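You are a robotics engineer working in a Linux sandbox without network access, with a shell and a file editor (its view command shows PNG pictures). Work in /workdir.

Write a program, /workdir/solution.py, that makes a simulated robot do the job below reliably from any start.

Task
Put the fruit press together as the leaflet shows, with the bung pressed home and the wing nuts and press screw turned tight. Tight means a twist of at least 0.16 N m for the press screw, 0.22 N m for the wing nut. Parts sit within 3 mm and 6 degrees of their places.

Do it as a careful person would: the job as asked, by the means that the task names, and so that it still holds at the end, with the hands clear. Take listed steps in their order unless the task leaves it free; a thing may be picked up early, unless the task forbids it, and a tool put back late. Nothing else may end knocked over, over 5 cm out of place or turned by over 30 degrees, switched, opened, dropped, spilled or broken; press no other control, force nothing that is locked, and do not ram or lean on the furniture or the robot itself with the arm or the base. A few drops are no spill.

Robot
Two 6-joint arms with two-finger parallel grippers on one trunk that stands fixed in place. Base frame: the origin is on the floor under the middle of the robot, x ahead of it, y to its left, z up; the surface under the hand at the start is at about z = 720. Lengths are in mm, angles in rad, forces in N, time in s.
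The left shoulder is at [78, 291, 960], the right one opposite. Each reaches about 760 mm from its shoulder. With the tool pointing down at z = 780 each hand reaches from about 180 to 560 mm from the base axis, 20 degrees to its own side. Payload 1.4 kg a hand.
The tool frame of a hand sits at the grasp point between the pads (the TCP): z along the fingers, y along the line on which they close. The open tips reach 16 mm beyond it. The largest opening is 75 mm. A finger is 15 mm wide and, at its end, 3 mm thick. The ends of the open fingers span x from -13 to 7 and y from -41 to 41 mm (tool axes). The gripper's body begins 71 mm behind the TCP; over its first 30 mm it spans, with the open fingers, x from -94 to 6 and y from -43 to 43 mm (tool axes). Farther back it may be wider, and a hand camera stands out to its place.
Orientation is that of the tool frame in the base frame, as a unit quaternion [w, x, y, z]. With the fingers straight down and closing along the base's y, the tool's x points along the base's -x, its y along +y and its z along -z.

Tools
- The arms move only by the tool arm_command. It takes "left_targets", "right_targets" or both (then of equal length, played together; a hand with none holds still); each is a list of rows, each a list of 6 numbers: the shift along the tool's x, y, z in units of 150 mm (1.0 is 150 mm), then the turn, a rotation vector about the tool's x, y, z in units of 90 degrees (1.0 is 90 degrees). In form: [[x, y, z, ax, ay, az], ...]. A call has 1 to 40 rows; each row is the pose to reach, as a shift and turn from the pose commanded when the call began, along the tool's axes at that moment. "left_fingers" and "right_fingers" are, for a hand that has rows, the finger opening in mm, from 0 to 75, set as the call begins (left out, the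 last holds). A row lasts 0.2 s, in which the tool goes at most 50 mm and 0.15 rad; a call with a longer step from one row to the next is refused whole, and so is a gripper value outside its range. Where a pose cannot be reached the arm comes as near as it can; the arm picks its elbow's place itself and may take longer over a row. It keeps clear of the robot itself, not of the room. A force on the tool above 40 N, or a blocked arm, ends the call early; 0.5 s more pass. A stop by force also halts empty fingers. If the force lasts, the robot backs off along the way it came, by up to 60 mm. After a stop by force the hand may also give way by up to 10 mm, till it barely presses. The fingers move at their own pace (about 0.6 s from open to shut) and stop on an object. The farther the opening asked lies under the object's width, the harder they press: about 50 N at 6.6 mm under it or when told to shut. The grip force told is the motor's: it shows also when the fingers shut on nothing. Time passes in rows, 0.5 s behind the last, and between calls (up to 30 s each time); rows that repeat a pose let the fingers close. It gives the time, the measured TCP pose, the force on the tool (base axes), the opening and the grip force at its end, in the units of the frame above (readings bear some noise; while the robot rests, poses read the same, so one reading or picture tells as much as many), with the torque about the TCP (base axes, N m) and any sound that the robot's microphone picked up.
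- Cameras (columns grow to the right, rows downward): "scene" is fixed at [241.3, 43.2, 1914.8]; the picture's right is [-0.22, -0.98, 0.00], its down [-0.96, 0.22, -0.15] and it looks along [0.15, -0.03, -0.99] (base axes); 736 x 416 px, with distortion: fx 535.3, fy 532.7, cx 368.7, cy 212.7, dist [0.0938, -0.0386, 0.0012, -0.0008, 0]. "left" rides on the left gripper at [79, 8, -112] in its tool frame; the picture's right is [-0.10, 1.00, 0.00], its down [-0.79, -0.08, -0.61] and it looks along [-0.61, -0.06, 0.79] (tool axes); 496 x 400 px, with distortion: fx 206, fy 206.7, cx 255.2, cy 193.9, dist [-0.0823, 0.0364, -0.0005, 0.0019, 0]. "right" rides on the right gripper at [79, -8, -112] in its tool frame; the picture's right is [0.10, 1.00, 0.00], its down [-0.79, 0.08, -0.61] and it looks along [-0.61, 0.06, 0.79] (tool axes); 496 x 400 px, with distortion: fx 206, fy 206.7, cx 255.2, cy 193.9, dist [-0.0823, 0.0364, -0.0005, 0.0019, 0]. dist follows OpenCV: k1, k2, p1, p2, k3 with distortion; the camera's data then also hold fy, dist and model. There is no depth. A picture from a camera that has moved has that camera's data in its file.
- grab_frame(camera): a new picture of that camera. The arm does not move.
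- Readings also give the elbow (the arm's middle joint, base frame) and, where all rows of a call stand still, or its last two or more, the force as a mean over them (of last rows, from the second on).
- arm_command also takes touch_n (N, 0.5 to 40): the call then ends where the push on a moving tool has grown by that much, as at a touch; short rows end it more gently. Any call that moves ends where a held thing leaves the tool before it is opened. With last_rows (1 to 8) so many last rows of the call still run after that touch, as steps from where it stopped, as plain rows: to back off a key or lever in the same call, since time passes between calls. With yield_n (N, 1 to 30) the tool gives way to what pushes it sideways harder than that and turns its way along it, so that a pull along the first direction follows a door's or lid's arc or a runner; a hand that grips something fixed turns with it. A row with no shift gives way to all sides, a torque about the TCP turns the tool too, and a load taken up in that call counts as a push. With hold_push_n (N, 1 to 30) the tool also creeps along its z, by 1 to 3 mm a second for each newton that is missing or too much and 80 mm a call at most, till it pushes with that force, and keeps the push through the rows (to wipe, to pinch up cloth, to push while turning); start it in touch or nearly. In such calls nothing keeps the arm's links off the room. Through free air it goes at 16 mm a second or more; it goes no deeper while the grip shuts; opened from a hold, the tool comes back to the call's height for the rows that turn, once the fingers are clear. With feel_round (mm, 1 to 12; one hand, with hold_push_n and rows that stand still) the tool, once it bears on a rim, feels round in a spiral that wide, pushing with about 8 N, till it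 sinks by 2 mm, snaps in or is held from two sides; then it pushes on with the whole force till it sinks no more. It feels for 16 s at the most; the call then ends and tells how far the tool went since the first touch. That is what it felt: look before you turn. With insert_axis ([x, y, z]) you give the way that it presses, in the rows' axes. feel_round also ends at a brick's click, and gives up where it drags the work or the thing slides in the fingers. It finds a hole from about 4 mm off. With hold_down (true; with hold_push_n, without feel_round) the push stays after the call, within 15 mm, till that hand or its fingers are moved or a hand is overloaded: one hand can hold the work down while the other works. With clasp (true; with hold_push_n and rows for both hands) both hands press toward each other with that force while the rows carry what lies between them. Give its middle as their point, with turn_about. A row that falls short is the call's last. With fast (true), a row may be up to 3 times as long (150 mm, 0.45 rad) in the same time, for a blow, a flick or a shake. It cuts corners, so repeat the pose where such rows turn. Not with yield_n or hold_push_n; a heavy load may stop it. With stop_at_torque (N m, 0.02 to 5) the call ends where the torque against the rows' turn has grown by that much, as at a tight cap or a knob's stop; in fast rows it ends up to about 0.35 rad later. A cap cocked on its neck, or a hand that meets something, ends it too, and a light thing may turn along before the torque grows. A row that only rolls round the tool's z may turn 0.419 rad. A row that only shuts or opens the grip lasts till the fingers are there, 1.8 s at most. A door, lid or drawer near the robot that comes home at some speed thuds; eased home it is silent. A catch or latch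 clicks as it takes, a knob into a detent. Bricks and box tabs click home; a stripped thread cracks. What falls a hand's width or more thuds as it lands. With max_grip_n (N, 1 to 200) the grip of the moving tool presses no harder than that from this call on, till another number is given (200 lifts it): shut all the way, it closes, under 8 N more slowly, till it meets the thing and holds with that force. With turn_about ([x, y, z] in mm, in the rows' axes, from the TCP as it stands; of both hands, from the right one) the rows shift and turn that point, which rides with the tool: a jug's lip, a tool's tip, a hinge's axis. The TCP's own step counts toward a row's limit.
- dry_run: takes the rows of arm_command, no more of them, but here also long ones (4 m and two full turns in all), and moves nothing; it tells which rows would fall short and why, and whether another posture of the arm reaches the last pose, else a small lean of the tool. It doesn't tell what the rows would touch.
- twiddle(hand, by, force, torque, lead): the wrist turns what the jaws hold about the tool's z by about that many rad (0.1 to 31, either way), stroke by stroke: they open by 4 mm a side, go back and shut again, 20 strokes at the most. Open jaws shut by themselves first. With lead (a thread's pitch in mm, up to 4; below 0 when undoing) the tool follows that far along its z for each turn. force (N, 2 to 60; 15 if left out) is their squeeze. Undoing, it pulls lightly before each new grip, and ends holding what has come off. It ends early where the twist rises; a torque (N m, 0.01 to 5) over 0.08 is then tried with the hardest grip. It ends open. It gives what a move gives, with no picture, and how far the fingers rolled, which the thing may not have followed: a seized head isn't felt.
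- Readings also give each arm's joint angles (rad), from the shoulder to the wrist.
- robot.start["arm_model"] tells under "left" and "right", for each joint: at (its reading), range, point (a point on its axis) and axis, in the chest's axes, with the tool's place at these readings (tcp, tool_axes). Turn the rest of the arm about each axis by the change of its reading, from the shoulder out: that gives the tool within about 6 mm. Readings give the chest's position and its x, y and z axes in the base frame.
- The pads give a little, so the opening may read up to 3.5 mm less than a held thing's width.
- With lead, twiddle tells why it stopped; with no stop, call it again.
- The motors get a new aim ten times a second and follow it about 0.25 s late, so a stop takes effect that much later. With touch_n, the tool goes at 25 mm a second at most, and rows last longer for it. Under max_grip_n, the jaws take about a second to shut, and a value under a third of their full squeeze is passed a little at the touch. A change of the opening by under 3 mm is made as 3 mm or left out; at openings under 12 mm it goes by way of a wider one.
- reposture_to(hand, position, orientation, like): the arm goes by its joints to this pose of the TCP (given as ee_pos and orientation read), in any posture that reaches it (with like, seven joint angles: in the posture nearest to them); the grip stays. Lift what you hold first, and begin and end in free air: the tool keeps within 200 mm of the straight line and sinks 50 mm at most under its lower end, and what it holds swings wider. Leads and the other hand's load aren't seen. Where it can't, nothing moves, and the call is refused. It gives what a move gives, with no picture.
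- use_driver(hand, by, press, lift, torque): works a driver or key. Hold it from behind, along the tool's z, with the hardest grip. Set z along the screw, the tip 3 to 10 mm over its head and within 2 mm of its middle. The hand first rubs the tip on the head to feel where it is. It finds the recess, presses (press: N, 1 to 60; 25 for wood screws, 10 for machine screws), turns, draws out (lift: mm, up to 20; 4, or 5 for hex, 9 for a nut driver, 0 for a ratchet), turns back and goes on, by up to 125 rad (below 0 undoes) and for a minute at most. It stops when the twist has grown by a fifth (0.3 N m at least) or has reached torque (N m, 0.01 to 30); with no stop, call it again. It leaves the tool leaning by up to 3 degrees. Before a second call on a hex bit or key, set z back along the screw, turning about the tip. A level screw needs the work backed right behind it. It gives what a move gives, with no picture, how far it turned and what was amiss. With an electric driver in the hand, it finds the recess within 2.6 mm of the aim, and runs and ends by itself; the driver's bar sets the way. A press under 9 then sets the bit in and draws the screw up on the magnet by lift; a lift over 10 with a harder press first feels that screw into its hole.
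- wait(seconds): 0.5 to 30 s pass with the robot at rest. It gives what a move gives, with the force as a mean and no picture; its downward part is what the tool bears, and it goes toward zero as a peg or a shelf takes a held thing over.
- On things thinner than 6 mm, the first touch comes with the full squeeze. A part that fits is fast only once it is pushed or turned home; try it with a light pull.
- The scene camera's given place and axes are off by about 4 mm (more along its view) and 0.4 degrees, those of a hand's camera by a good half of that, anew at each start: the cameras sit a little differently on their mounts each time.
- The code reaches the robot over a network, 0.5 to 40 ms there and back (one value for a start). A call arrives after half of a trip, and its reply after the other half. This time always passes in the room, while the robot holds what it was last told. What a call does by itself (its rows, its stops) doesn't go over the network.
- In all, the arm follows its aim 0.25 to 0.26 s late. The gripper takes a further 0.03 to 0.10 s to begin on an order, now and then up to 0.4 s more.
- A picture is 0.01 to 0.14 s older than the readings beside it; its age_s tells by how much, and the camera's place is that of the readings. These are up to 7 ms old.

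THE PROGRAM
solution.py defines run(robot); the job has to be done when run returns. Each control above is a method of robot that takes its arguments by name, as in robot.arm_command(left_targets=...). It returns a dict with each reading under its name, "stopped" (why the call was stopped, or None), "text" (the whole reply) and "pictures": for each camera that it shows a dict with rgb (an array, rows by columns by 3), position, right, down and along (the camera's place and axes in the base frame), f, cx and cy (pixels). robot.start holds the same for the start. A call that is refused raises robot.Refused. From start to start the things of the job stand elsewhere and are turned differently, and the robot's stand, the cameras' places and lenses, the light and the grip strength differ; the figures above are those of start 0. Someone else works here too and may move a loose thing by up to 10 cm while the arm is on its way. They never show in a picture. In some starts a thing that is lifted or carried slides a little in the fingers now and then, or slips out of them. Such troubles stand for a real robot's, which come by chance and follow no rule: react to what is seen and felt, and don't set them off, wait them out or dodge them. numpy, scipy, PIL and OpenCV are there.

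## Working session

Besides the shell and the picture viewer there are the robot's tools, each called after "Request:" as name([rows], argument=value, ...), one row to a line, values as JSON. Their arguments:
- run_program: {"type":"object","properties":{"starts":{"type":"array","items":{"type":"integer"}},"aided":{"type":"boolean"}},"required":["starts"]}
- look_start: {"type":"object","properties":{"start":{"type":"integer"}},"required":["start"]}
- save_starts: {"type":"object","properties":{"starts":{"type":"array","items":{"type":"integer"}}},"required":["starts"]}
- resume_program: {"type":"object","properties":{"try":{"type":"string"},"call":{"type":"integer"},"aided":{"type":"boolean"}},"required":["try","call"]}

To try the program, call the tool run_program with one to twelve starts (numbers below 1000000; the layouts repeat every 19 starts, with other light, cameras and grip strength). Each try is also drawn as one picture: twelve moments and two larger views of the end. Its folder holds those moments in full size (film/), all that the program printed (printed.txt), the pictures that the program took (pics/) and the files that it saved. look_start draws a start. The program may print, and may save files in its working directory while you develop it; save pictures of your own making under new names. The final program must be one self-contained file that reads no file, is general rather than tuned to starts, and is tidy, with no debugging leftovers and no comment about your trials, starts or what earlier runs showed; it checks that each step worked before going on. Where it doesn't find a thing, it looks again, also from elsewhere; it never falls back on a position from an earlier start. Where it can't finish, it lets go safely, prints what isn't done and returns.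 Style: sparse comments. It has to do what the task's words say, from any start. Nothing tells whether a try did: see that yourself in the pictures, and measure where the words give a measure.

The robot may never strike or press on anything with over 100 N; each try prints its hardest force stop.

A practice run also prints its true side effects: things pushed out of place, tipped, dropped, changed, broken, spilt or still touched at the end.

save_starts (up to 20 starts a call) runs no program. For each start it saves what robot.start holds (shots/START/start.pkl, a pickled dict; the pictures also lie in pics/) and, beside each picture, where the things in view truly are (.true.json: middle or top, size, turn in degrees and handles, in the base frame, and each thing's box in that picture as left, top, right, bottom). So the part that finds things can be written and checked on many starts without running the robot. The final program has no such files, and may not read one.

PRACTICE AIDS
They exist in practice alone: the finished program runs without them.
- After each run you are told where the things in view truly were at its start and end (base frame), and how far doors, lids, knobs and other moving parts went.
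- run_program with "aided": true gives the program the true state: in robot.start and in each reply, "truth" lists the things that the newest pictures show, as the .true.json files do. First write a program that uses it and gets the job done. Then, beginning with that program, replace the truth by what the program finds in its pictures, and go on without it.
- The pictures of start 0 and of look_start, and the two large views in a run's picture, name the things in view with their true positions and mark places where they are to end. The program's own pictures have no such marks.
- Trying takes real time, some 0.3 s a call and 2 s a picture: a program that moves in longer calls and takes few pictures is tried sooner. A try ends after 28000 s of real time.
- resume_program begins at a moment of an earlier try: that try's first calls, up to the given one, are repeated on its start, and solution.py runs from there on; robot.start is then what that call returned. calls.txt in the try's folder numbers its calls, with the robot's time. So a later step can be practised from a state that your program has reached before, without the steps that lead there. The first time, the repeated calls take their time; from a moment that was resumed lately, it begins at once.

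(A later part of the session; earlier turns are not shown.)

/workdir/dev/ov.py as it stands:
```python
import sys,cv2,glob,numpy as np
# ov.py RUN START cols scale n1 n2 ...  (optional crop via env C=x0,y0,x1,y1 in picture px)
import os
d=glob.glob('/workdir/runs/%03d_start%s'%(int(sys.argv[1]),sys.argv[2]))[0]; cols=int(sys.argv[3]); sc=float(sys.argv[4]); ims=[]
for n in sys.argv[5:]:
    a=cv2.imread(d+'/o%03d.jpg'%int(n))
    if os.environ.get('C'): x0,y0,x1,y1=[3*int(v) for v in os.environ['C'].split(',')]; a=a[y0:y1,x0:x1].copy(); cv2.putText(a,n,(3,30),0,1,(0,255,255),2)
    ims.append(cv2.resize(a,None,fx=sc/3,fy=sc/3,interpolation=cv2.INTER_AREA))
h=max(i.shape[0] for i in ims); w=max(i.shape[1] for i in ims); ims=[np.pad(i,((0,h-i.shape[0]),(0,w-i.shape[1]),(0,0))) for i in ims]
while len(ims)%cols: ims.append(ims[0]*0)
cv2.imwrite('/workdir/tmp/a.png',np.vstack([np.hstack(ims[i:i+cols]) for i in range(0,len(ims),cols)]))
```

View /workdir/tmp/a.png

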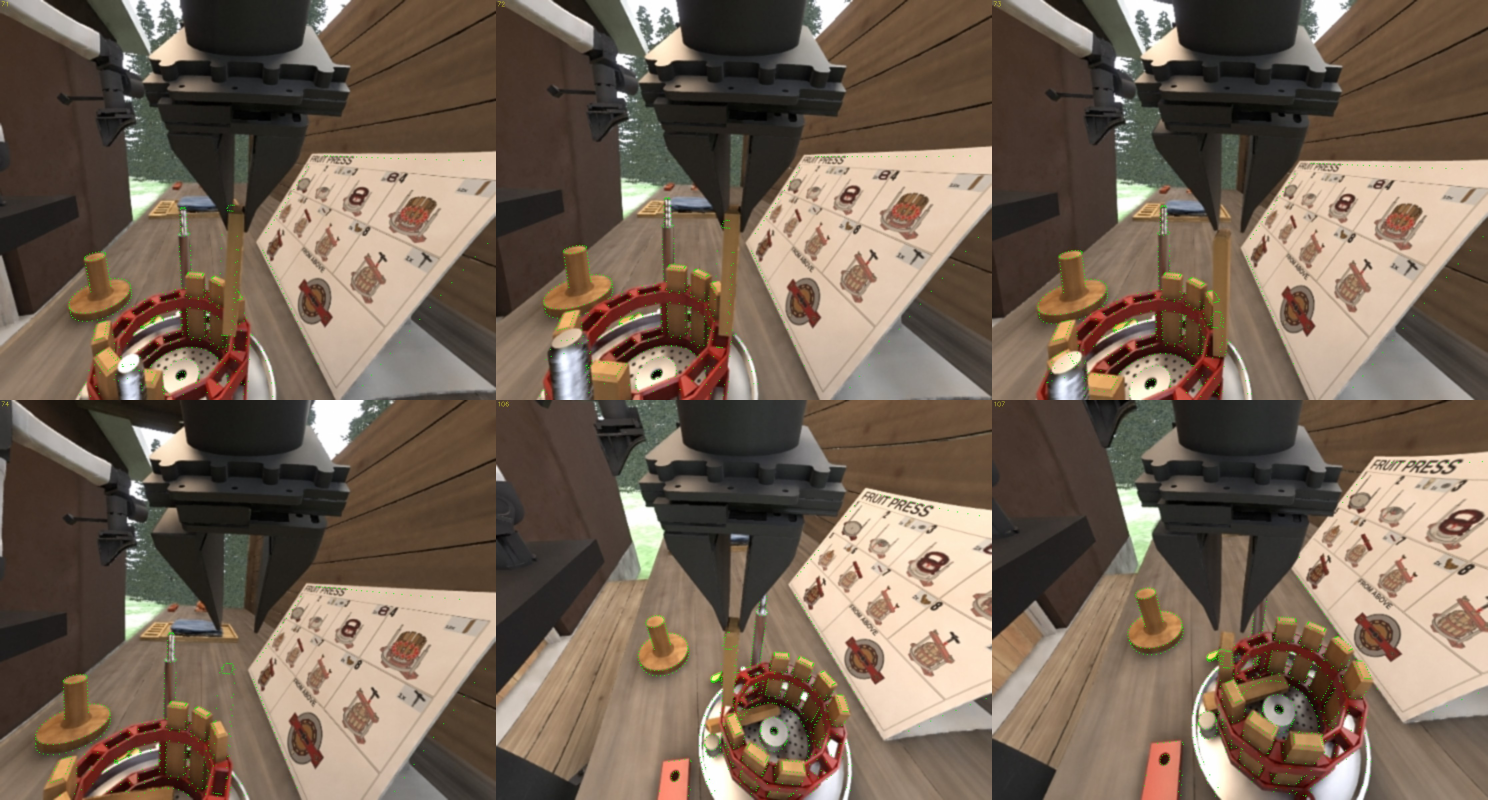

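```bash
cd /workdir/dev; C=170,160,300,370 python3 ov.py 067 56 6 2.3 71 72 73 104 105 106 132 133 134 219 220 221 && echo ok; grep -n '^35[5-8]/\|^46[4-7]/\|^55[3-5]/\|^86[0-3]/' ../runs/067_start56/log.txt | cut -c1-200; cat ../src/e_vision.py
```

```text
ok
455:355/71 655   camera [-3.33 -3.47 -2.76] [-0.41  0.45  0.31] 70.44 257.66 basket cage[496.6 -41.9 746.5 yaw -90.1 slant 0.0]
456:355/71 655     guess [-0.04 -0.19  0.17 -0.12 -0.12  0.23] 0.19 39
457:355/71 655     guess [-0.04 -0.19  0.17 -0.12 -0.12  0.23] 0.19 39
458:355/71 655   in hand [-0.04 -0.19  0.17 -0.12 -0.12  0.23] 0.19 0.19 39
459:357/72 657   camera [-4.02 -4.53 -3.43] [-0.49  0.79  0.11] 251.98 267.63 basket cage[496.6 -41.9 746.5 yaw -90.1 slant 0.0]
460:357/72 657     guess [ 7.11 -0.33  8.7  -0.24 -0.03  0.39] 0.27 39
461:357/72 657     guess [-0.08 -0.2   0.34 -0.54 -0.23  0.56] 0.19 39
462:357/72 657   in hand [ 7.15 -0.13  8.53 -0.12  0.09  0.15] 0.27 0.19 39
463:358/72 658   off [-1.55 -2.04 -7.24]
751:464/104 883   camera [-2.6  -4.98 -1.46] [-0.42  0.2   0.29] 195.04 381.87 basket cage[496.6 -41.9 746.5 yaw -90.1 slant 0.0]
752:464/104 883     guess [ 2.44 -0.15 10.51  0.15 -0.07 -0.03] 0.26 36
753:464/104 883     guess [ 2.44 -0.15 10.51  0.15 -0.07 -0.03] 0.26 36
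754:464/104 883   in hand [ 2.44 -0.15 10.51  0.15 -0.07 -0.03] 0.26 0.26 36
755:466/105 885   camera [-2.43 -8.69 -0.52] [-0.46  0.17  0.08] 282.67 410.48 basket cage[496.6 -41.9 746.5 yaw -90.1 slant 0.0]
756:466/105 885     guess [ 5.18 -0.65 22.99 -0.24 -0.11  0.05] 0.33 40
757:466/105 885     guess [ 1.25 -0.35  5.69  0.33  0.05  0.21] 0.28 37
758:466/105 885   in hand [ 2.75 -0.58 12.48 -0.39 -0.04  0.08] 0.33 0.28 37
759:467/105 886   off [2.96 6.39 3.51]
961:553/132 1087   camera [-2.47 -6.34 -2.53] [-0.18  0.29 -0.19] 111.97 274.65 basket cage[496.6 -41.9 746.5 yaw -90.1 slant 0.0]
962:553/132 1087     guess [ 4.99  0.06  6.31 -0.12  0.4   0.24] 0.22 43
963:553/132 1087     guess [ 4.99  0.06  6.31 -0.12  0.4   0.24] 0.22 43
964:553/132 1087   in hand [ 4.99  0.06  6.31 -0.12  0.4   0.24] 0.22 0.22 43
965:555/133 1088   camera [-2.73 -7.46 -2.34] [-0.02  0.18 -0.12] 314.55 314.55 basket cage[496.6 -41.9 746.5 yaw -90.1 slant 0.0]
966:555/133 1088     guess [ 4.89 -0.28  6.28  0.25  0.19  0.05] 0.19 38
967:555/133 1088     guess [-0.74 -0.17 -0.21  0.09 -0.2  -0.05] 0.20 41
968:555/133 1088   in hand [-0.08 -0.29 -0.04  0.37 -0.2  -0.19] 0.19 0.20 41
969:555/133 1088   off [-1.3   1.68  0.12]
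1644:860/220 1717   camera [-2.78 -3.56 -3.02] [-0.14  0.5  -0.11] 292.59 337.59 basket cage[496.6 -41.9 746.5 yaw -90.1 slant 0.0]
1645:860/220 1717     guess [ 4.49 -0.45  7.09 -0.05  0.56 -0.02] 0.32 35
1646:860/220 1717     guess [ 4.82 -0.36  8.02  0.03 -0.01 -0.11] 0.23 35
1647:860/220 1717   in hand [ 4.57 -0.02  7.69  0.47 -0.05 -0.38] 0.32 0.23 35
1648:861/220 1719   off [0.88 4.51 0.05]
1649:863/221 1720   camera [-1.99 -3.71 -1.77] [ 0.15  0.19 -0.28] 362.74 368.07 basket cage[496.6 -41.9 746.5 yaw -90.1 slant 0.0]
1650:863/221 1720     guess [ 4.64 -0.24  7.03  0.06  0.59 -0.03] 0.30 43
1651:863/221 1720     guess [ 5.19  0.01  8.68  0.18  0.02 -0.29] 0.33 42
1652:863/221 1720   in hand [ 0.14  0.22 -0.06  0.11  0.02 -0.01] 0.30 0.33 42
1653:863/221 1720   off [-0.87 -0.12 -2.6 ]


# ---------------------------------------------------------------- pictures

# Brightness, red to green and green to blue, as logarithms against the table: middle and spread.
COLOURS = {
    "steel": ((0.55, -0.145, -0.15), (0.5, 0.06, 0.06)),
    "brown": ((-0.7, 0.22, 0.2), (0.4, 0.09, 0.14)),
    "wood": ((-0.1, 0.17, 0.34), (0.5, 0.08, 0.11)),
    "red": ((-0.4, 0.8, 0.0), (0.9, 0.35, 0.2)),
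    "black": ((-0.7, -0.11, -0.12), (0.45, 0.07, 0.07)),
    "brass": ((0.2, 0.06, 0.55), (0.9, 0.09, 0.22)),
    "cream": ((0.85, -0.12, -0.02), (0.35, 0.06, 0.07)),
}
WORK_AREA = (240.0, 770.0, -560.0, 620.0)


def around(point, half):
    return point[0] - half, point[0] + half, point[1] - half, point[1] + half


class View:
    def __init__(self, picture, mount, q, balls):
        self.mount, self.q, self.balls, self.correction = mount, q, balls, mount.correction
        self.pose = self.camera(mount.errors)
        self.focal = np.array([picture["f"], picture.get("fy", picture["f"])])
        self.centre = np.array([picture["cx"], picture["cy"]], float)
        self.dist = np.array(picture.get("dist", np.zeros(5)), float)
        self.rgb = cv2.GaussianBlur(picture["rgb"].astype(np.float32), (0, 0), 0.6)
        self.root = np.sqrt(self.rgb + 10)
        self.size = np.array(self.rgb.shape[1::-1])
        self.maps = {}

    def camera(self, errors):
        return self.correction @ self.mount.camera(self.q, errors)

    @property
    def eye(self):
        return self.pose[:3, 3]

    def project(self, points):
        local = (points - self.eye) @ self.pose[:3, :3]
        depth = np.maximum(local[..., 2], 1e-3)
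        x, y = (np.clip(local[..., i] / depth, -2, 2) for i in (0, 1))
        k1, k2, p1, p2, k3 = self.dist
        r = x * x + y * y
        g = np.maximum(1 + r * (k1 + r * (k2 + r * k3)), 0.7) + 2 * (p1 * y + p2 * x)
        return np.stack([x * g + p2 * r, y * g + p1 * r], -1) * self.focal + self.centre

    def inside(self, uv, border=3):
        return ((uv > border) & (uv < self.size - 1 - border)).all(-1)

    def open_to(self, points):
        """Which points are in the picture and not behind an arm."""
        clear = self.inside(self.project(points))
        balls = carry(self.pose, self.balls[:, :3]) - self.eye
        clear[clear] = ~pierced(points[clear] - self.eye, balls, self.balls[:, 3]).any(1)
        return clear

    def sample(self, image, uv, method=cv2.INTER_LINEAR):
        uv = uv.astype(np.float32)
        return np.concatenate([cv2.remap(image, uv[i:i + 30000], None, method) for i in range(0, len(uv), 30000)])

    def pixel_size(self, point):
        return np.linalg.norm(point - self.eye) / self.focal[0]

    def table_tone(self):
        table = at_height(grid(np.arange(290, 660, 15), np.arange(-400, 500, 15)), TABLE)
        return np.median(np.log(self.sample(self.rgb, self.project(table[self.open_to(table)])[None])[0] + 8), 0)

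    def colour(self, name):
        """How much each pixel looks like the colour, 0 to 1."""
        if "tone" not in self.maps:
            logs = np.log(self.rgb + 8) - self.mount.tone
            self.maps["tone"] = logs @ np.float32([[1 / 3, 1, 0], [1 / 3, -1, 1], [1 / 3, 0, -1]])
        if name not in self.maps:
            middle, width = np.float32(COLOURS[name])
            self.maps[name] = np.exp(-0.25 * (((self.maps["tone"] - middle) / width) ** 2).sum(2) ** 1.5)
        return self.maps[name]

    def grain(self, blur):
        """The direction of the edge at each pixel, as a vector at twice its angle."""
        if blur not in self.maps:
            gx, gy = (cv2.Sobel(self.root, -1, i, 1 - i) / 8 for i in (1, 0))
            tensor = np.dstack([(gx * gx - gy * gy).sum(2), 2 * (gx * gy).sum(2), (gx * gx + gy * gy).sum(2)])
            tensor /= tensor[..., 2:] + 0.12
            self.maps[blur] = cv2.GaussianBlur(tensor[..., :2], (0, 0), blur)
        return self.maps[blur]

    def normals(self, points, tangents):
        along = unit(self.project(points + 0.5 * tangents) - self.project(points))
        return along[..., ::-1] * [-1, 1]

    def support(self, points, normals, blur):
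        """Summed agreement of the picture with each set of edge points."""
        grain = self.sample(self.grain(blur), self.project(points).reshape(-1, points.shape[-2], 2))
        nx, ny = np.moveaxis(normals, -1, 0)
        grain = grain.reshape(points.shape[:-1] + (2,))
        return (grain[..., 0] * (nx * nx - ny * ny) + grain[..., 1] * 2 * nx * ny).sum(-1)

    def match(self, uv, normals, reach):
        """How far along its normal the nearest clear edge lies from each point, and how clear it is."""
        steps = np.arange(-reach - 1.5, reach + 1.51, 0.5)
        lines = uv[:, None] + normals[:, None] * steps[:, None]
        along = normals[:, None, ::-1] * [1, -1]
        profile = sum(self.sample(self.root, lines + k * along, cv2.INTER_CUBIC) for k in (-1, 0, 1)) / 3
        slope = np.linalg.norm(profile[:, 2:] - profile[:, :-2], axis=2)
        peak = (slope[:, 1:-1] >= slope[:, 2:]) & (slope[:, 1:-1] > slope[:, :-2])
        merit = peak * np.minimum(slope[:, 1:-1], 1.5) * np.exp(-(steps[2:-2] / reach) ** 2)
        i, j = np.arange(len(uv)), merit.argmax(1) + 1
        a, b, c = slope[i, j - 1], slope[i, j], slope[i, j + 1]
        fine = np.clip(0.25 * (a - c) / np.minimum(a - 2 * b + c, -1e-6), -0.5, 0.5)
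        return steps[j + 1] + fine, peak.any(1) * np.clip((b - 0.15) / 0.5, 0, 1)


class Room:
    """What stands where, and the fitting of that to pictures."""

    def __init__(self, arms):
        self.arms, self.things, self.area = arms, [], WORK_AREA

    def add(self, part, local=None, holder=None):
        self.things.append(Thing(part, local, holder))
        return self.things[-1]

    def known(self):
        return [thing for thing in self.things if thing.found]

    def hidden(self, eye, points, things):
        hidden = np.zeros(len(points), bool)
        if things:
            poses = np.array([thing.pose for thing in things])
            middles = carry(poses, [[thing.part.middle] for thing in things])[:, 0]
            near = pierced(points - eye, middles - eye, np.array([thing.part.size for thing in things]))
            for thing, M, rays in zip(things, inv(poses), near.T):
                rays = rays & ~hidden
                if rays.any():
                    hidden[rays] = thing.part.hides(carry(M, eye), carry(M, points[rays]))
        return hidden

    def covered(self, view, points, things=None):
        covered = ~view.open_to(points)
        covered[~covered] = self.hidden(view.eye, points[~covered], self.known() if things is None else things)
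        return covered

    def outline(self, view, things):
        """The edge points of things that the view shows, their directions and whose they are."""
        points, tangents, owners = [np.zeros((0, 3))], [np.zeros((0, 3))], [np.zeros(0, int)]
        for k, thing in enumerate(things):
            M = thing.pose
            p, t = thing.part.edges(carry(inv(M), view.eye))
            points.append(carry(M, p))
            tangents.append(t @ M[:3, :3].T)
            owners.append(np.full(len(p), k))
        points, tangents, owners = np.vstack(points), np.vstack(tangents), np.concatenate(owners)
        shown = ~self.covered(view, points) & (np.abs((unit(points - view.eye) * tangents).sum(1)) < 0.985)
        return points[shown], tangents[shown], owners[shown]

    def family(self, thing):
        return [other for other in self.known() if other.rides(thing)]

    def agreement(self, views, *things):
        """How well the views bear the things out, 0 to 1, and how many edge points they show of them."""
        hits, count = 0.0, 0
        for view in views:
            points, tangents, _ = self.outline(view, things)
            if len(points):
                normals = view.normals(points, tangents)
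                gap, weight = view.match(view.project(points), normals, 1.5)
                grain = view.sample(view.grain(0.5), view.project(points)[None])[0]
                lined_up = (grain * np.c_[normals[:, 0] ** 2 - normals[:, 1] ** 2, 2 * normals.prod(1)]).sum(1)
                hits += ((weight > 0.05) * (lined_up > 0.5 * np.linalg.norm(grain, axis=1)) * np.exp(-(gap / 0.9) ** 4)).sum()
                count += len(points)
        return hits / (count + 3), count

    def hues(self, views, thing, spots, screens):
        """For each spot of the thing that the screens leave in sight, how much it has the thing's colour."""
        values, spots = [], carry(thing.pose, spots)
        for view in views if len(spots) else []:
            shown = spots[~self.covered(view, spots, screens)]
            if len(shown):
                values += list(view.sample(view.colour(thing.part.colour), view.project(shown)[None])[0])
        return np.array(values)

    def tint(self, views, thing):
        values = self.hues(views, thing, thing.part.spots, [other for other in self.known() if other is not thing])
        return values.sum() / (len(values) + 1)

    def shade(self, views, point):
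        """How bright a small spot is against the surface round it, as a logarithm."""
        probes, ratios = point + at_height(np.r_[ngon(2, 4), ngon(10, 8)], 0), [0.0]
        for view in views:
            if view.open_to(probes).all():
                light = np.log(view.sample(view.rgb, view.project(probes)[None])[0].mean(1) + 8)
                ratios.append(light[:4].mean() - np.median(light[4:]))
        return np.mean(ratios)

    def adjust(self, views, movers, marks=(), reaches=(3, 2, 1.5), learn=False):
        """Fits the movers (thing: spread) to the views. With marks, things that stay, it fits the cameras too."""
        things = [t for t in self.known() if t in marks or any(t.rides(mover) for mover in movers)]
        cameras = learn or bool(marks)
        mounts = list(dict.fromkeys(view.mount for view in views)) if cameras else []
        bases = {**movers, **{m: np.linalg.cholesky(m.doubt) for m in mounts},
                 **{view: view.mount.jitter for view in views if cameras}}
        ends = np.cumsum([basis.shape[1] for basis in bases.values()])
        slot = {key: slice(end - basis.shape[1], end) for (key, basis), end in zip(bases.items(), ends)}
        x, first = np.zeros(ends[-1]), {thing: thing.pose for thing in movers}
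        links = {view: np.zeros((6, len(x))) for view in views}
        given = {view: view.camera(view.mount.errors) for view in views}
        for view in views if cameras else []:
            probes = [view.camera(view.mount.errors + 0.01 * d) for d in bases[view.mount].T]
            links[view][:, slot[view.mount]] = 100 * displacement(given[view], np.array(probes)).T
            links[view][:, slot[view]] = bases[view]
        if cameras:
            stack = np.vstack([links[view] / np.repeat([1, 0.003], 3)[:, None] for view in views])
            moved = np.concatenate([displacement(given[view], view.pose) / np.repeat([1, 0.003], 3) for view in views])
            x = np.linalg.solve(stack.T @ stack + 1e-3 * np.eye(len(x)), stack.T @ moved)

        def apply():
            for thing, basis in movers.items():
                thing.put(displaced(first[thing], basis @ x[slot[thing]]), thing.holder)
            for view in views if cameras else []:
                errors = view.mount.errors + bases[view.mount] @ x[slot[view.mount]]
                view.pose = displaced(view.camera(errors), bases[view] @ x[slot[view]])

        information = np.eye(len(x))
        for reach in reaches:
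            found = {}
            for view in views:
                points, tangents, owners = self.outline(view, things)
                if len(points):
                    uv, normals = view.project(points), view.normals(points, tangents)
                    gap, weight = view.match(uv, normals, reach)
                    local = inv(np.array([t.pose for t in things]))[owners] @ np.c_[points, np.ones(len(uv))][..., None]
< truncated lines 273-279 >
...(points)
                    gap = ((target - uv) * normals).sum(1)
                    rate = np.stack([((view.project(points + d) - uv) * normals).sum(1) for d in 0.1 * np.eye(3)], 1) * 10
                    J = -np.c_[rate, np.cross(points - view.eye, rate)] @ links[view]
                    for thing, basis in movers.items():
                        own = np.array([t.rides(thing) for t in things])[owners]
                        J[own, slot[thing]] = np.c_[rate, np.cross(points - thing.pose[:3, 3], rate)][own] @ basis
                    w = weight / (1 + (gap / (0.3 * reach)) ** 2) ** 2 / 0.6 ** 2
                    information = information + J.T @ (J * w[:, None])
                    pull = pull + J.T @ (w * gap)
                x = x + np.linalg.solve(information, pull)
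                apply()
        doubt = np.linalg.inv(information)
        for mount in mounts if learn else []:
            mount.errors = mount.errors + bases[mount] @ x[slot[mount]]
            mount.doubt = bases[mount] @ doubt[slot[mount], slot[mount]] @ bases[mount].T

    def swivel(self, view, things, limit):
        """Turns the view's camera, by up to limit degrees, to where it best shows the things."""
        for half, step, blur in ((limit, 0.9, 2.5), (1.0, 0.33, 1.0)):
            points, tangents, _ = self.outline(view, things)
            if len(points) < 30:
                return
            thin = len(points) // 160 + 1
            points, tangents = points[::thin], tangents[::thin]
            spins = turn(np.radians(grid(span(half, step), span(half, step), span(half, 2 * step))) @ view.pose[:3, :3].T)
            scores = view.support((points - view.eye) @ spins + view.eye, view.normals(points, tangents), blur)
            view.pose = pose(spins[scores.argmax()] @ view.pose[:3, :3], view.eye)

    def choose(self, views, thing, poses, blur, head_start=0.0):
        """Puts the thing at the one of these poses that the views bear out best. The first may have a head start."""
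        moves, scores = poses @ inv(thing.pose), np.r_[head_start, np.zeros(len(poses) - 1)]
        for view in views:
            points, tangents, _ = self.outline(view, self.family(thing))
            if len(points) > 5:
                thin = len(points) // 100 + 1
                for i in range(0, len(poses), 1500):
                    M = moves[i:i + 1500]
                    moved = carry(M, points[::thin])
                    normals = view.normals(moved, tangents[::thin] @ np.swapaxes(M[:, :3, :3], 1, 2))
                    scores[i:i + 1500] += view.support(moved, normals, blur)
        if scores.any():
            thing.put(poses[scores.argmax()], thing.holder)

    def best_views(self, views, point, size, n=3):
        """The views that show the place most closely."""
        probes = point + np.r_[at_height(ngon(0.6 * size, 6), 0), [12 * UP]]
        merits = [(~self.covered(view, probes)).mean() ** 2 / view.pixel_size(point) for view in views]
        return [views[i] for i in np.argsort(merits)[::-1][:n] if merits[i] > 0]

    def silhouette(self, view, things):
        mask = np.zeros(view.rgb.shape[:2], np.uint8)
        for thing in things:
            for solid in thing.part.solids:
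                corners = carry(thing.pose, solid)
                if ((corners - view.eye) @ view.pose[:3, 2]).min() > 20:
                    cv2.fillConvexPoly(mask, cv2.convexHull(np.int32(view.project(corners).round())), 1)
        return mask

    def vacant(self, view):
        """The pixels that show none of the known things."""
        return np.float32(1 - cv2.dilate(self.silhouette(view, self.known()), np.ones((3, 3))))

    def spill(self, view, thing):
        """How much the thing's colour goes on beyond its outline."""
        gaps = cv2.distanceTransform(1 - self.silhouette(view, [thing]), cv2.DIST_L2, 3)
        pixel = view.pixel_size(thing.middle)
        band = (gaps > 1.5 + 2 / pixel) & (gaps < 3 + 9 / pixel) & (self.vacant(view) > 0)
        return view.colour(thing.part.colour)[band].sum() / (band.sum() + 10)

    def hints(self, views, thing, area, level):
        """Places in the area where the colours suggest the thing, best first, each with a way to lie."""
        (x0, y0), (x1, y1) = np.maximum(area, self.area)[::2], np.minimum(area, self.area)[1::2]
        step = 1.5 if thing.part.small else 3.0
        xs, ys = np.arange(x0, max(x1, x0 + 20), step), np.arange(y0, max(y1, y0 + 20), step)
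        places, hints = grid(xs, ys), []
        masks = [self.vacant(view) if level == TABLE else np.ones_like(view.rgb[..., 0]) for view in views]
        for rest, period, faces in thing.part.rests:
            total, weights = 0.0, 5e-2
            for face, (view, mask) in itertools.product(np.atleast_1d(faces), zip(views, masks)):
                points = at_height(places, level + face)
                coarse = points.reshape(len(xs), len(ys), 3)[2::4, 2::4]
                shown = np.float32(view.open_to(coarse.reshape(-1, 3))).reshape(coarse.shape[:2])
                if shown.any():
                    uv = view.project(points).reshape(len(xs), len(ys), 2)
                    weight = cv2.resize(shown, uv.shape[1::-1]) * view.sample(mask, uv) / view.pixel_size(points.mean(0))
                    total, weights = total + weight * view.sample(view.colour(thing.part.colour), uv), weights + weight
            if np.ndim(total) == 0:
                break
            plan, best = np.float32(total / weights), np.zeros((len(xs), len(ys)), np.float32)
            half = int(thing.part.size / step) + 8
            for yaw in np.arange(0, period or 1, 15):
                mask = np.zeros((2 * half + 1,) * 2, np.uint8)
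                for solid in thing.part.solids:
                    corners = carry(pose(rz(yaw)) @ rest, solid)[:, 1::-1] / step + half
                    cv2.fillConvexPoly(mask, cv2.convexHull(np.int32(corners.round())), 1)
                ring = cv2.dilate(mask, np.ones((11, 11))) - cv2.dilate(mask, np.ones((3, 3)))
                best = np.maximum(best, cv2.filter2D(plan, -1, np.float32(mask / mask.sum() - 0.8 * ring / ring.sum())))
            peaks = np.flatnonzero((best == cv2.dilate(best, np.ones((13, 13)))) & (best > 0.06))
            hints += [(best.flat[i], places[i], rest, period) for i in peaks]
        return [hint[1:] for hint in sorted(hints, key=lambda hint: -hint[0])]

    def try_at(self, views, thing, place, rest, period, level, half):
        """Tries all turns and small shifts of the thing about a place, and leaves it at the best."""
        pixel = min(view.pixel_size(np.r_[place, level]) for view in views)
        step = max(1.5 * pixel, half / 5)
        shifts = at_height(grid(span(half, step), span(half, step)), 0)
        turns = span(15, min(15, np.degrees(1.5 * step / thing.part.size))) if period else np.zeros(1)
        best = (-np.inf,)
        for yaw in np.arange(0, period or 1, 30):
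            thing.put(pose(rz(yaw), (*place, level)) @ rest)
            centre, scores, count = np.r_[place, level], 0.0, 15
            for view in views:
                points, tangents, _ = self.outline(view, self.family(thing))
                if len(points):
                    thin = len(points) // 120 + 1
                    spun = (points[::thin] - centre) @ np.swapaxes(rz(turns), 1, 2) + centre
                    normals = view.normals(spun, tangents[::thin] @ np.swapaxes(rz(turns), 1, 2))
                    scores = scores + view.support(spun[:, None] + shifts[:, None], normals[:, None], 1.0)
                    count += spun.shape[1]
            if count > 15 and scores.max() / count > best[0]:
                i, j = np.unravel_index(scores.argmax(), scores.shape)
                best = scores.max() / count, pose(rz(yaw + turns[i]), centre + shifts[j]) @ rest
        if len(best) > 1:
            thing.put(best[1])

    def merit(self, views, thing):
        fit, count = self.agreement(views, thing)
        colour = self.tint(views, thing) - (2 * self.spill(views[0], thing) if thing.part.slim else 0)
        return fit * np.clip(0.5 + colour / 0.4, 0, 1) * min(1.0, count / 50 if len(views) > 1 else count / 25)

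    def evidence(self, view, thing, unseen=1.0):
        """How well edges and colour bear the thing out, if the view shows enough of it."""
        fit, count = self.agreement([view], thing)
        return fit + min(self.tint([view], thing), 0.2) if count > 15 else unseen

    def absent(self, view, thing):
        """Whether the view plainly shows the thing's place without it."""
        others, place = [other for other in self.known() if not other.rides(thing)], thing.local
        if self.covered(view, carry(thing.pose, thing.part.spots), others).mean() > 0.3 or self.tint([view], thing) > 0.08:
            return False
        fit = self.agreement([view], thing)[0]
        self.adjust([view], {thing: spread(3, 3, 1, az=3)}, reaches=(6, 4, 2))
        fit, thing.local = max(fit, self.agreement([view], thing)[0] - 0.1), place
        return fit < 0.2

    def refine(self, views, thing, reaches=(3, 2, 1.5)):
        """Fits a thing that rests on something level, also in the turns that look alike, and tells how well it fits."""
        freedom = np.c_[spread(4, 4, 0.4, az=8), spread_about(thing.pose, thing.pose, az=5 * thing.part.small)]
        self.adjust(views, {thing: freedom}, reaches=reaches)
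        first, floor, results = thing.pose, thing.corners[:, 2].min(), []
        shifts = pose(p=at_height(grid(span(5, 1), span(5, 1)), 0))
        for other in [None] + [np.eye(4)] * thing.part.small + thing.part.alike:
            if other is not None:
                thing.put(first @ other, thing.holder)
                if thing.corners[:, 2].min() < floor - 1:
                    continue
                if thing.part.small:
                    self.choose(views, thing, shifts @ thing.pose, 1.0)
                self.adjust(views, {thing: freedom}, reaches=reaches)
            fit, count = self.agreement(views, thing)
            signs = self.hues(views, thing, thing.part.telltale, self.known()) - 0.3
            stays = other is None or np.trace(other) > 3.99
            results.append(((fit - 0.3) * count + 8 * signs.sum() + 30 * self.tint(views, thing) + 5 * stays, thing.local))
        dbg("  alike", np.array([result[0] for result in results])) if thing.part.alike else None
        thing.local = max(results, key=lambda result: result[0])[1]
        merit, M = self.merit(views, thing), thing.pose
        if thing.part.pitch and slant(M) > 45:
            # A nut that has rolled onto one wing is gripped as if it lay level.
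            thing.put(M @ pose(rz(-np.degrees(np.arctan(M[2, 0] / M[2, 1])))), thing.holder)
        return merit

    def grope(self, views, thing):
        """Fits a thing that may lie askew, on top of something. It stays as it is unless that fits clearly better."""
        rng, first, results = np.random.default_rng(0), shift(z=4) @ thing.pose, [(1.2 * self.merit(views, thing), thing.local)]
        for _ in range(4):
            thing.put(first, thing.holder)
            for size, blur in ((1, 3.0), (0.5, 2.0), (0.25, 1.0)):
                moves = rng.normal(0, size, (1500, 6)) @ spread(6, 6, 7, 7, 7, 5)
                self.choose(views, thing, displaced(thing.pose, moves), blur)
            self.adjust(views, {thing: spread(2, 2, 2, 2, 2, 2)}, reaches=(4, 3, 2, 1.5))
            if thing.corners[:, 2].min() > TABLE - 3:
                results.append((self.merit(views, thing), thing.local))
        thing.local = max(results, key=lambda result: result[0])[1]

    def search(self, views, thing, area=WORK_AREA, level=TABLE, least=0.42, shun=(), askew=False):
        """Looks for the thing, unless it is borne out best where it is. If it isn't found, it keeps no place."""
        best, known = (least, None), thing.pose if thing.found else None
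        thing.local = thing.holder = None
        taken = self.known()
        hints = [hint for hint in self.hints(views, thing, area, level)
                 if (askew or self.room_at(np.r_[hint[0], level + 5], taken) > 0)
                 and all(np.linalg.norm(hint[0] - place[:2]) > 15 for place in shun)]
        for hint in [None] * (known is not None) + hints[:3 + 2 * len(thing.part.rests)]:
            if best[0] > 0.62 and (len(thing.part.rests) == 1 or np.linalg.norm(hint[0] - best[1][:2, 3]) > 25):
                continue
            thing.local = None
            near = self.best_views(views, np.r_[hint[0] if hint else known[:2, 3], level + 15], thing.part.size)
            if not near:
                continue
            if hint:
                self.try_at(near, thing, *hint, level, 6 + thing.part.size / 8)
            else:
                thing.put(known)
            if askew:
                self.grope(near, thing)
            merit = self.refine(near, thing) + 0.03 * (hint is None)
            dbg("  try", thing, merit)
            if merit > best[0] and self.room_at(carry(thing.pose, thing.part.spots), taken) > (-3 if askew else -1.5):
                best = merit, thing.pose
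        thing.local = best[1]
        return thing.found

    def reconsider(self, view, thing, least):
        """Looks for a loose thing anew, in all its ways to lie, where it is taken to be."""
        level, place = thing.corners[:, 2].min(), thing.local
        area, askew = around(thing.middle, 30 + thing.part.size / 2), not thing.part.slim and slant(thing.pose) > 1
        if not self.search([view], thing, area, level if level > TABLE + 8 else TABLE, least, askew=askew):
            thing.local = place
            return False
        return True

    def room_at(self, points, things):
        points = np.atleast_2d(points)
        return self.clearance(np.c_[points, np.zeros(len(points))], things, floor=False)

    def clearance(self, balls, things, cap=40.0, floor=True):
        """The least distance of each set of balls from the things and the table."""
        flat = balls.reshape(-1, 4)
        gaps = np.minimum(flat[:, 2] - flat[:, 3] - TABLE, cap) if floor else np.full(len(flat), cap, float)
        for thing in things:
            reach = thing.part.size + cap + flat[:, 3]
            near = np.flatnonzero(((flat[:, :3] - thing.middle) ** 2).sum(1) < reach ** 2)
            for frame, (hx, hy, hz, corner, wall) in thing.part.bulk if len(near) else []:
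                x, y, z = (np.abs(carry(inv(thing.pose @ frame), flat[near, :3])) - [hx - corner, hy - corner, hz]).T
                side = np.hypot(np.maximum(x, 0), np.maximum(y, 0)) + np.minimum(np.maximum(x, y), 0) - corner
                side = np.maximum(side, -side - wall)
                gap = np.hypot(np.maximum(side, 0), np.maximum(z, 0)) + np.minimum(np.maximum(side, z), 0)
                gaps[near] = np.minimum(gaps[near], gap - flat[near, 3])
        return gaps.reshape(balls.shape[:-1]).min(-1)
```

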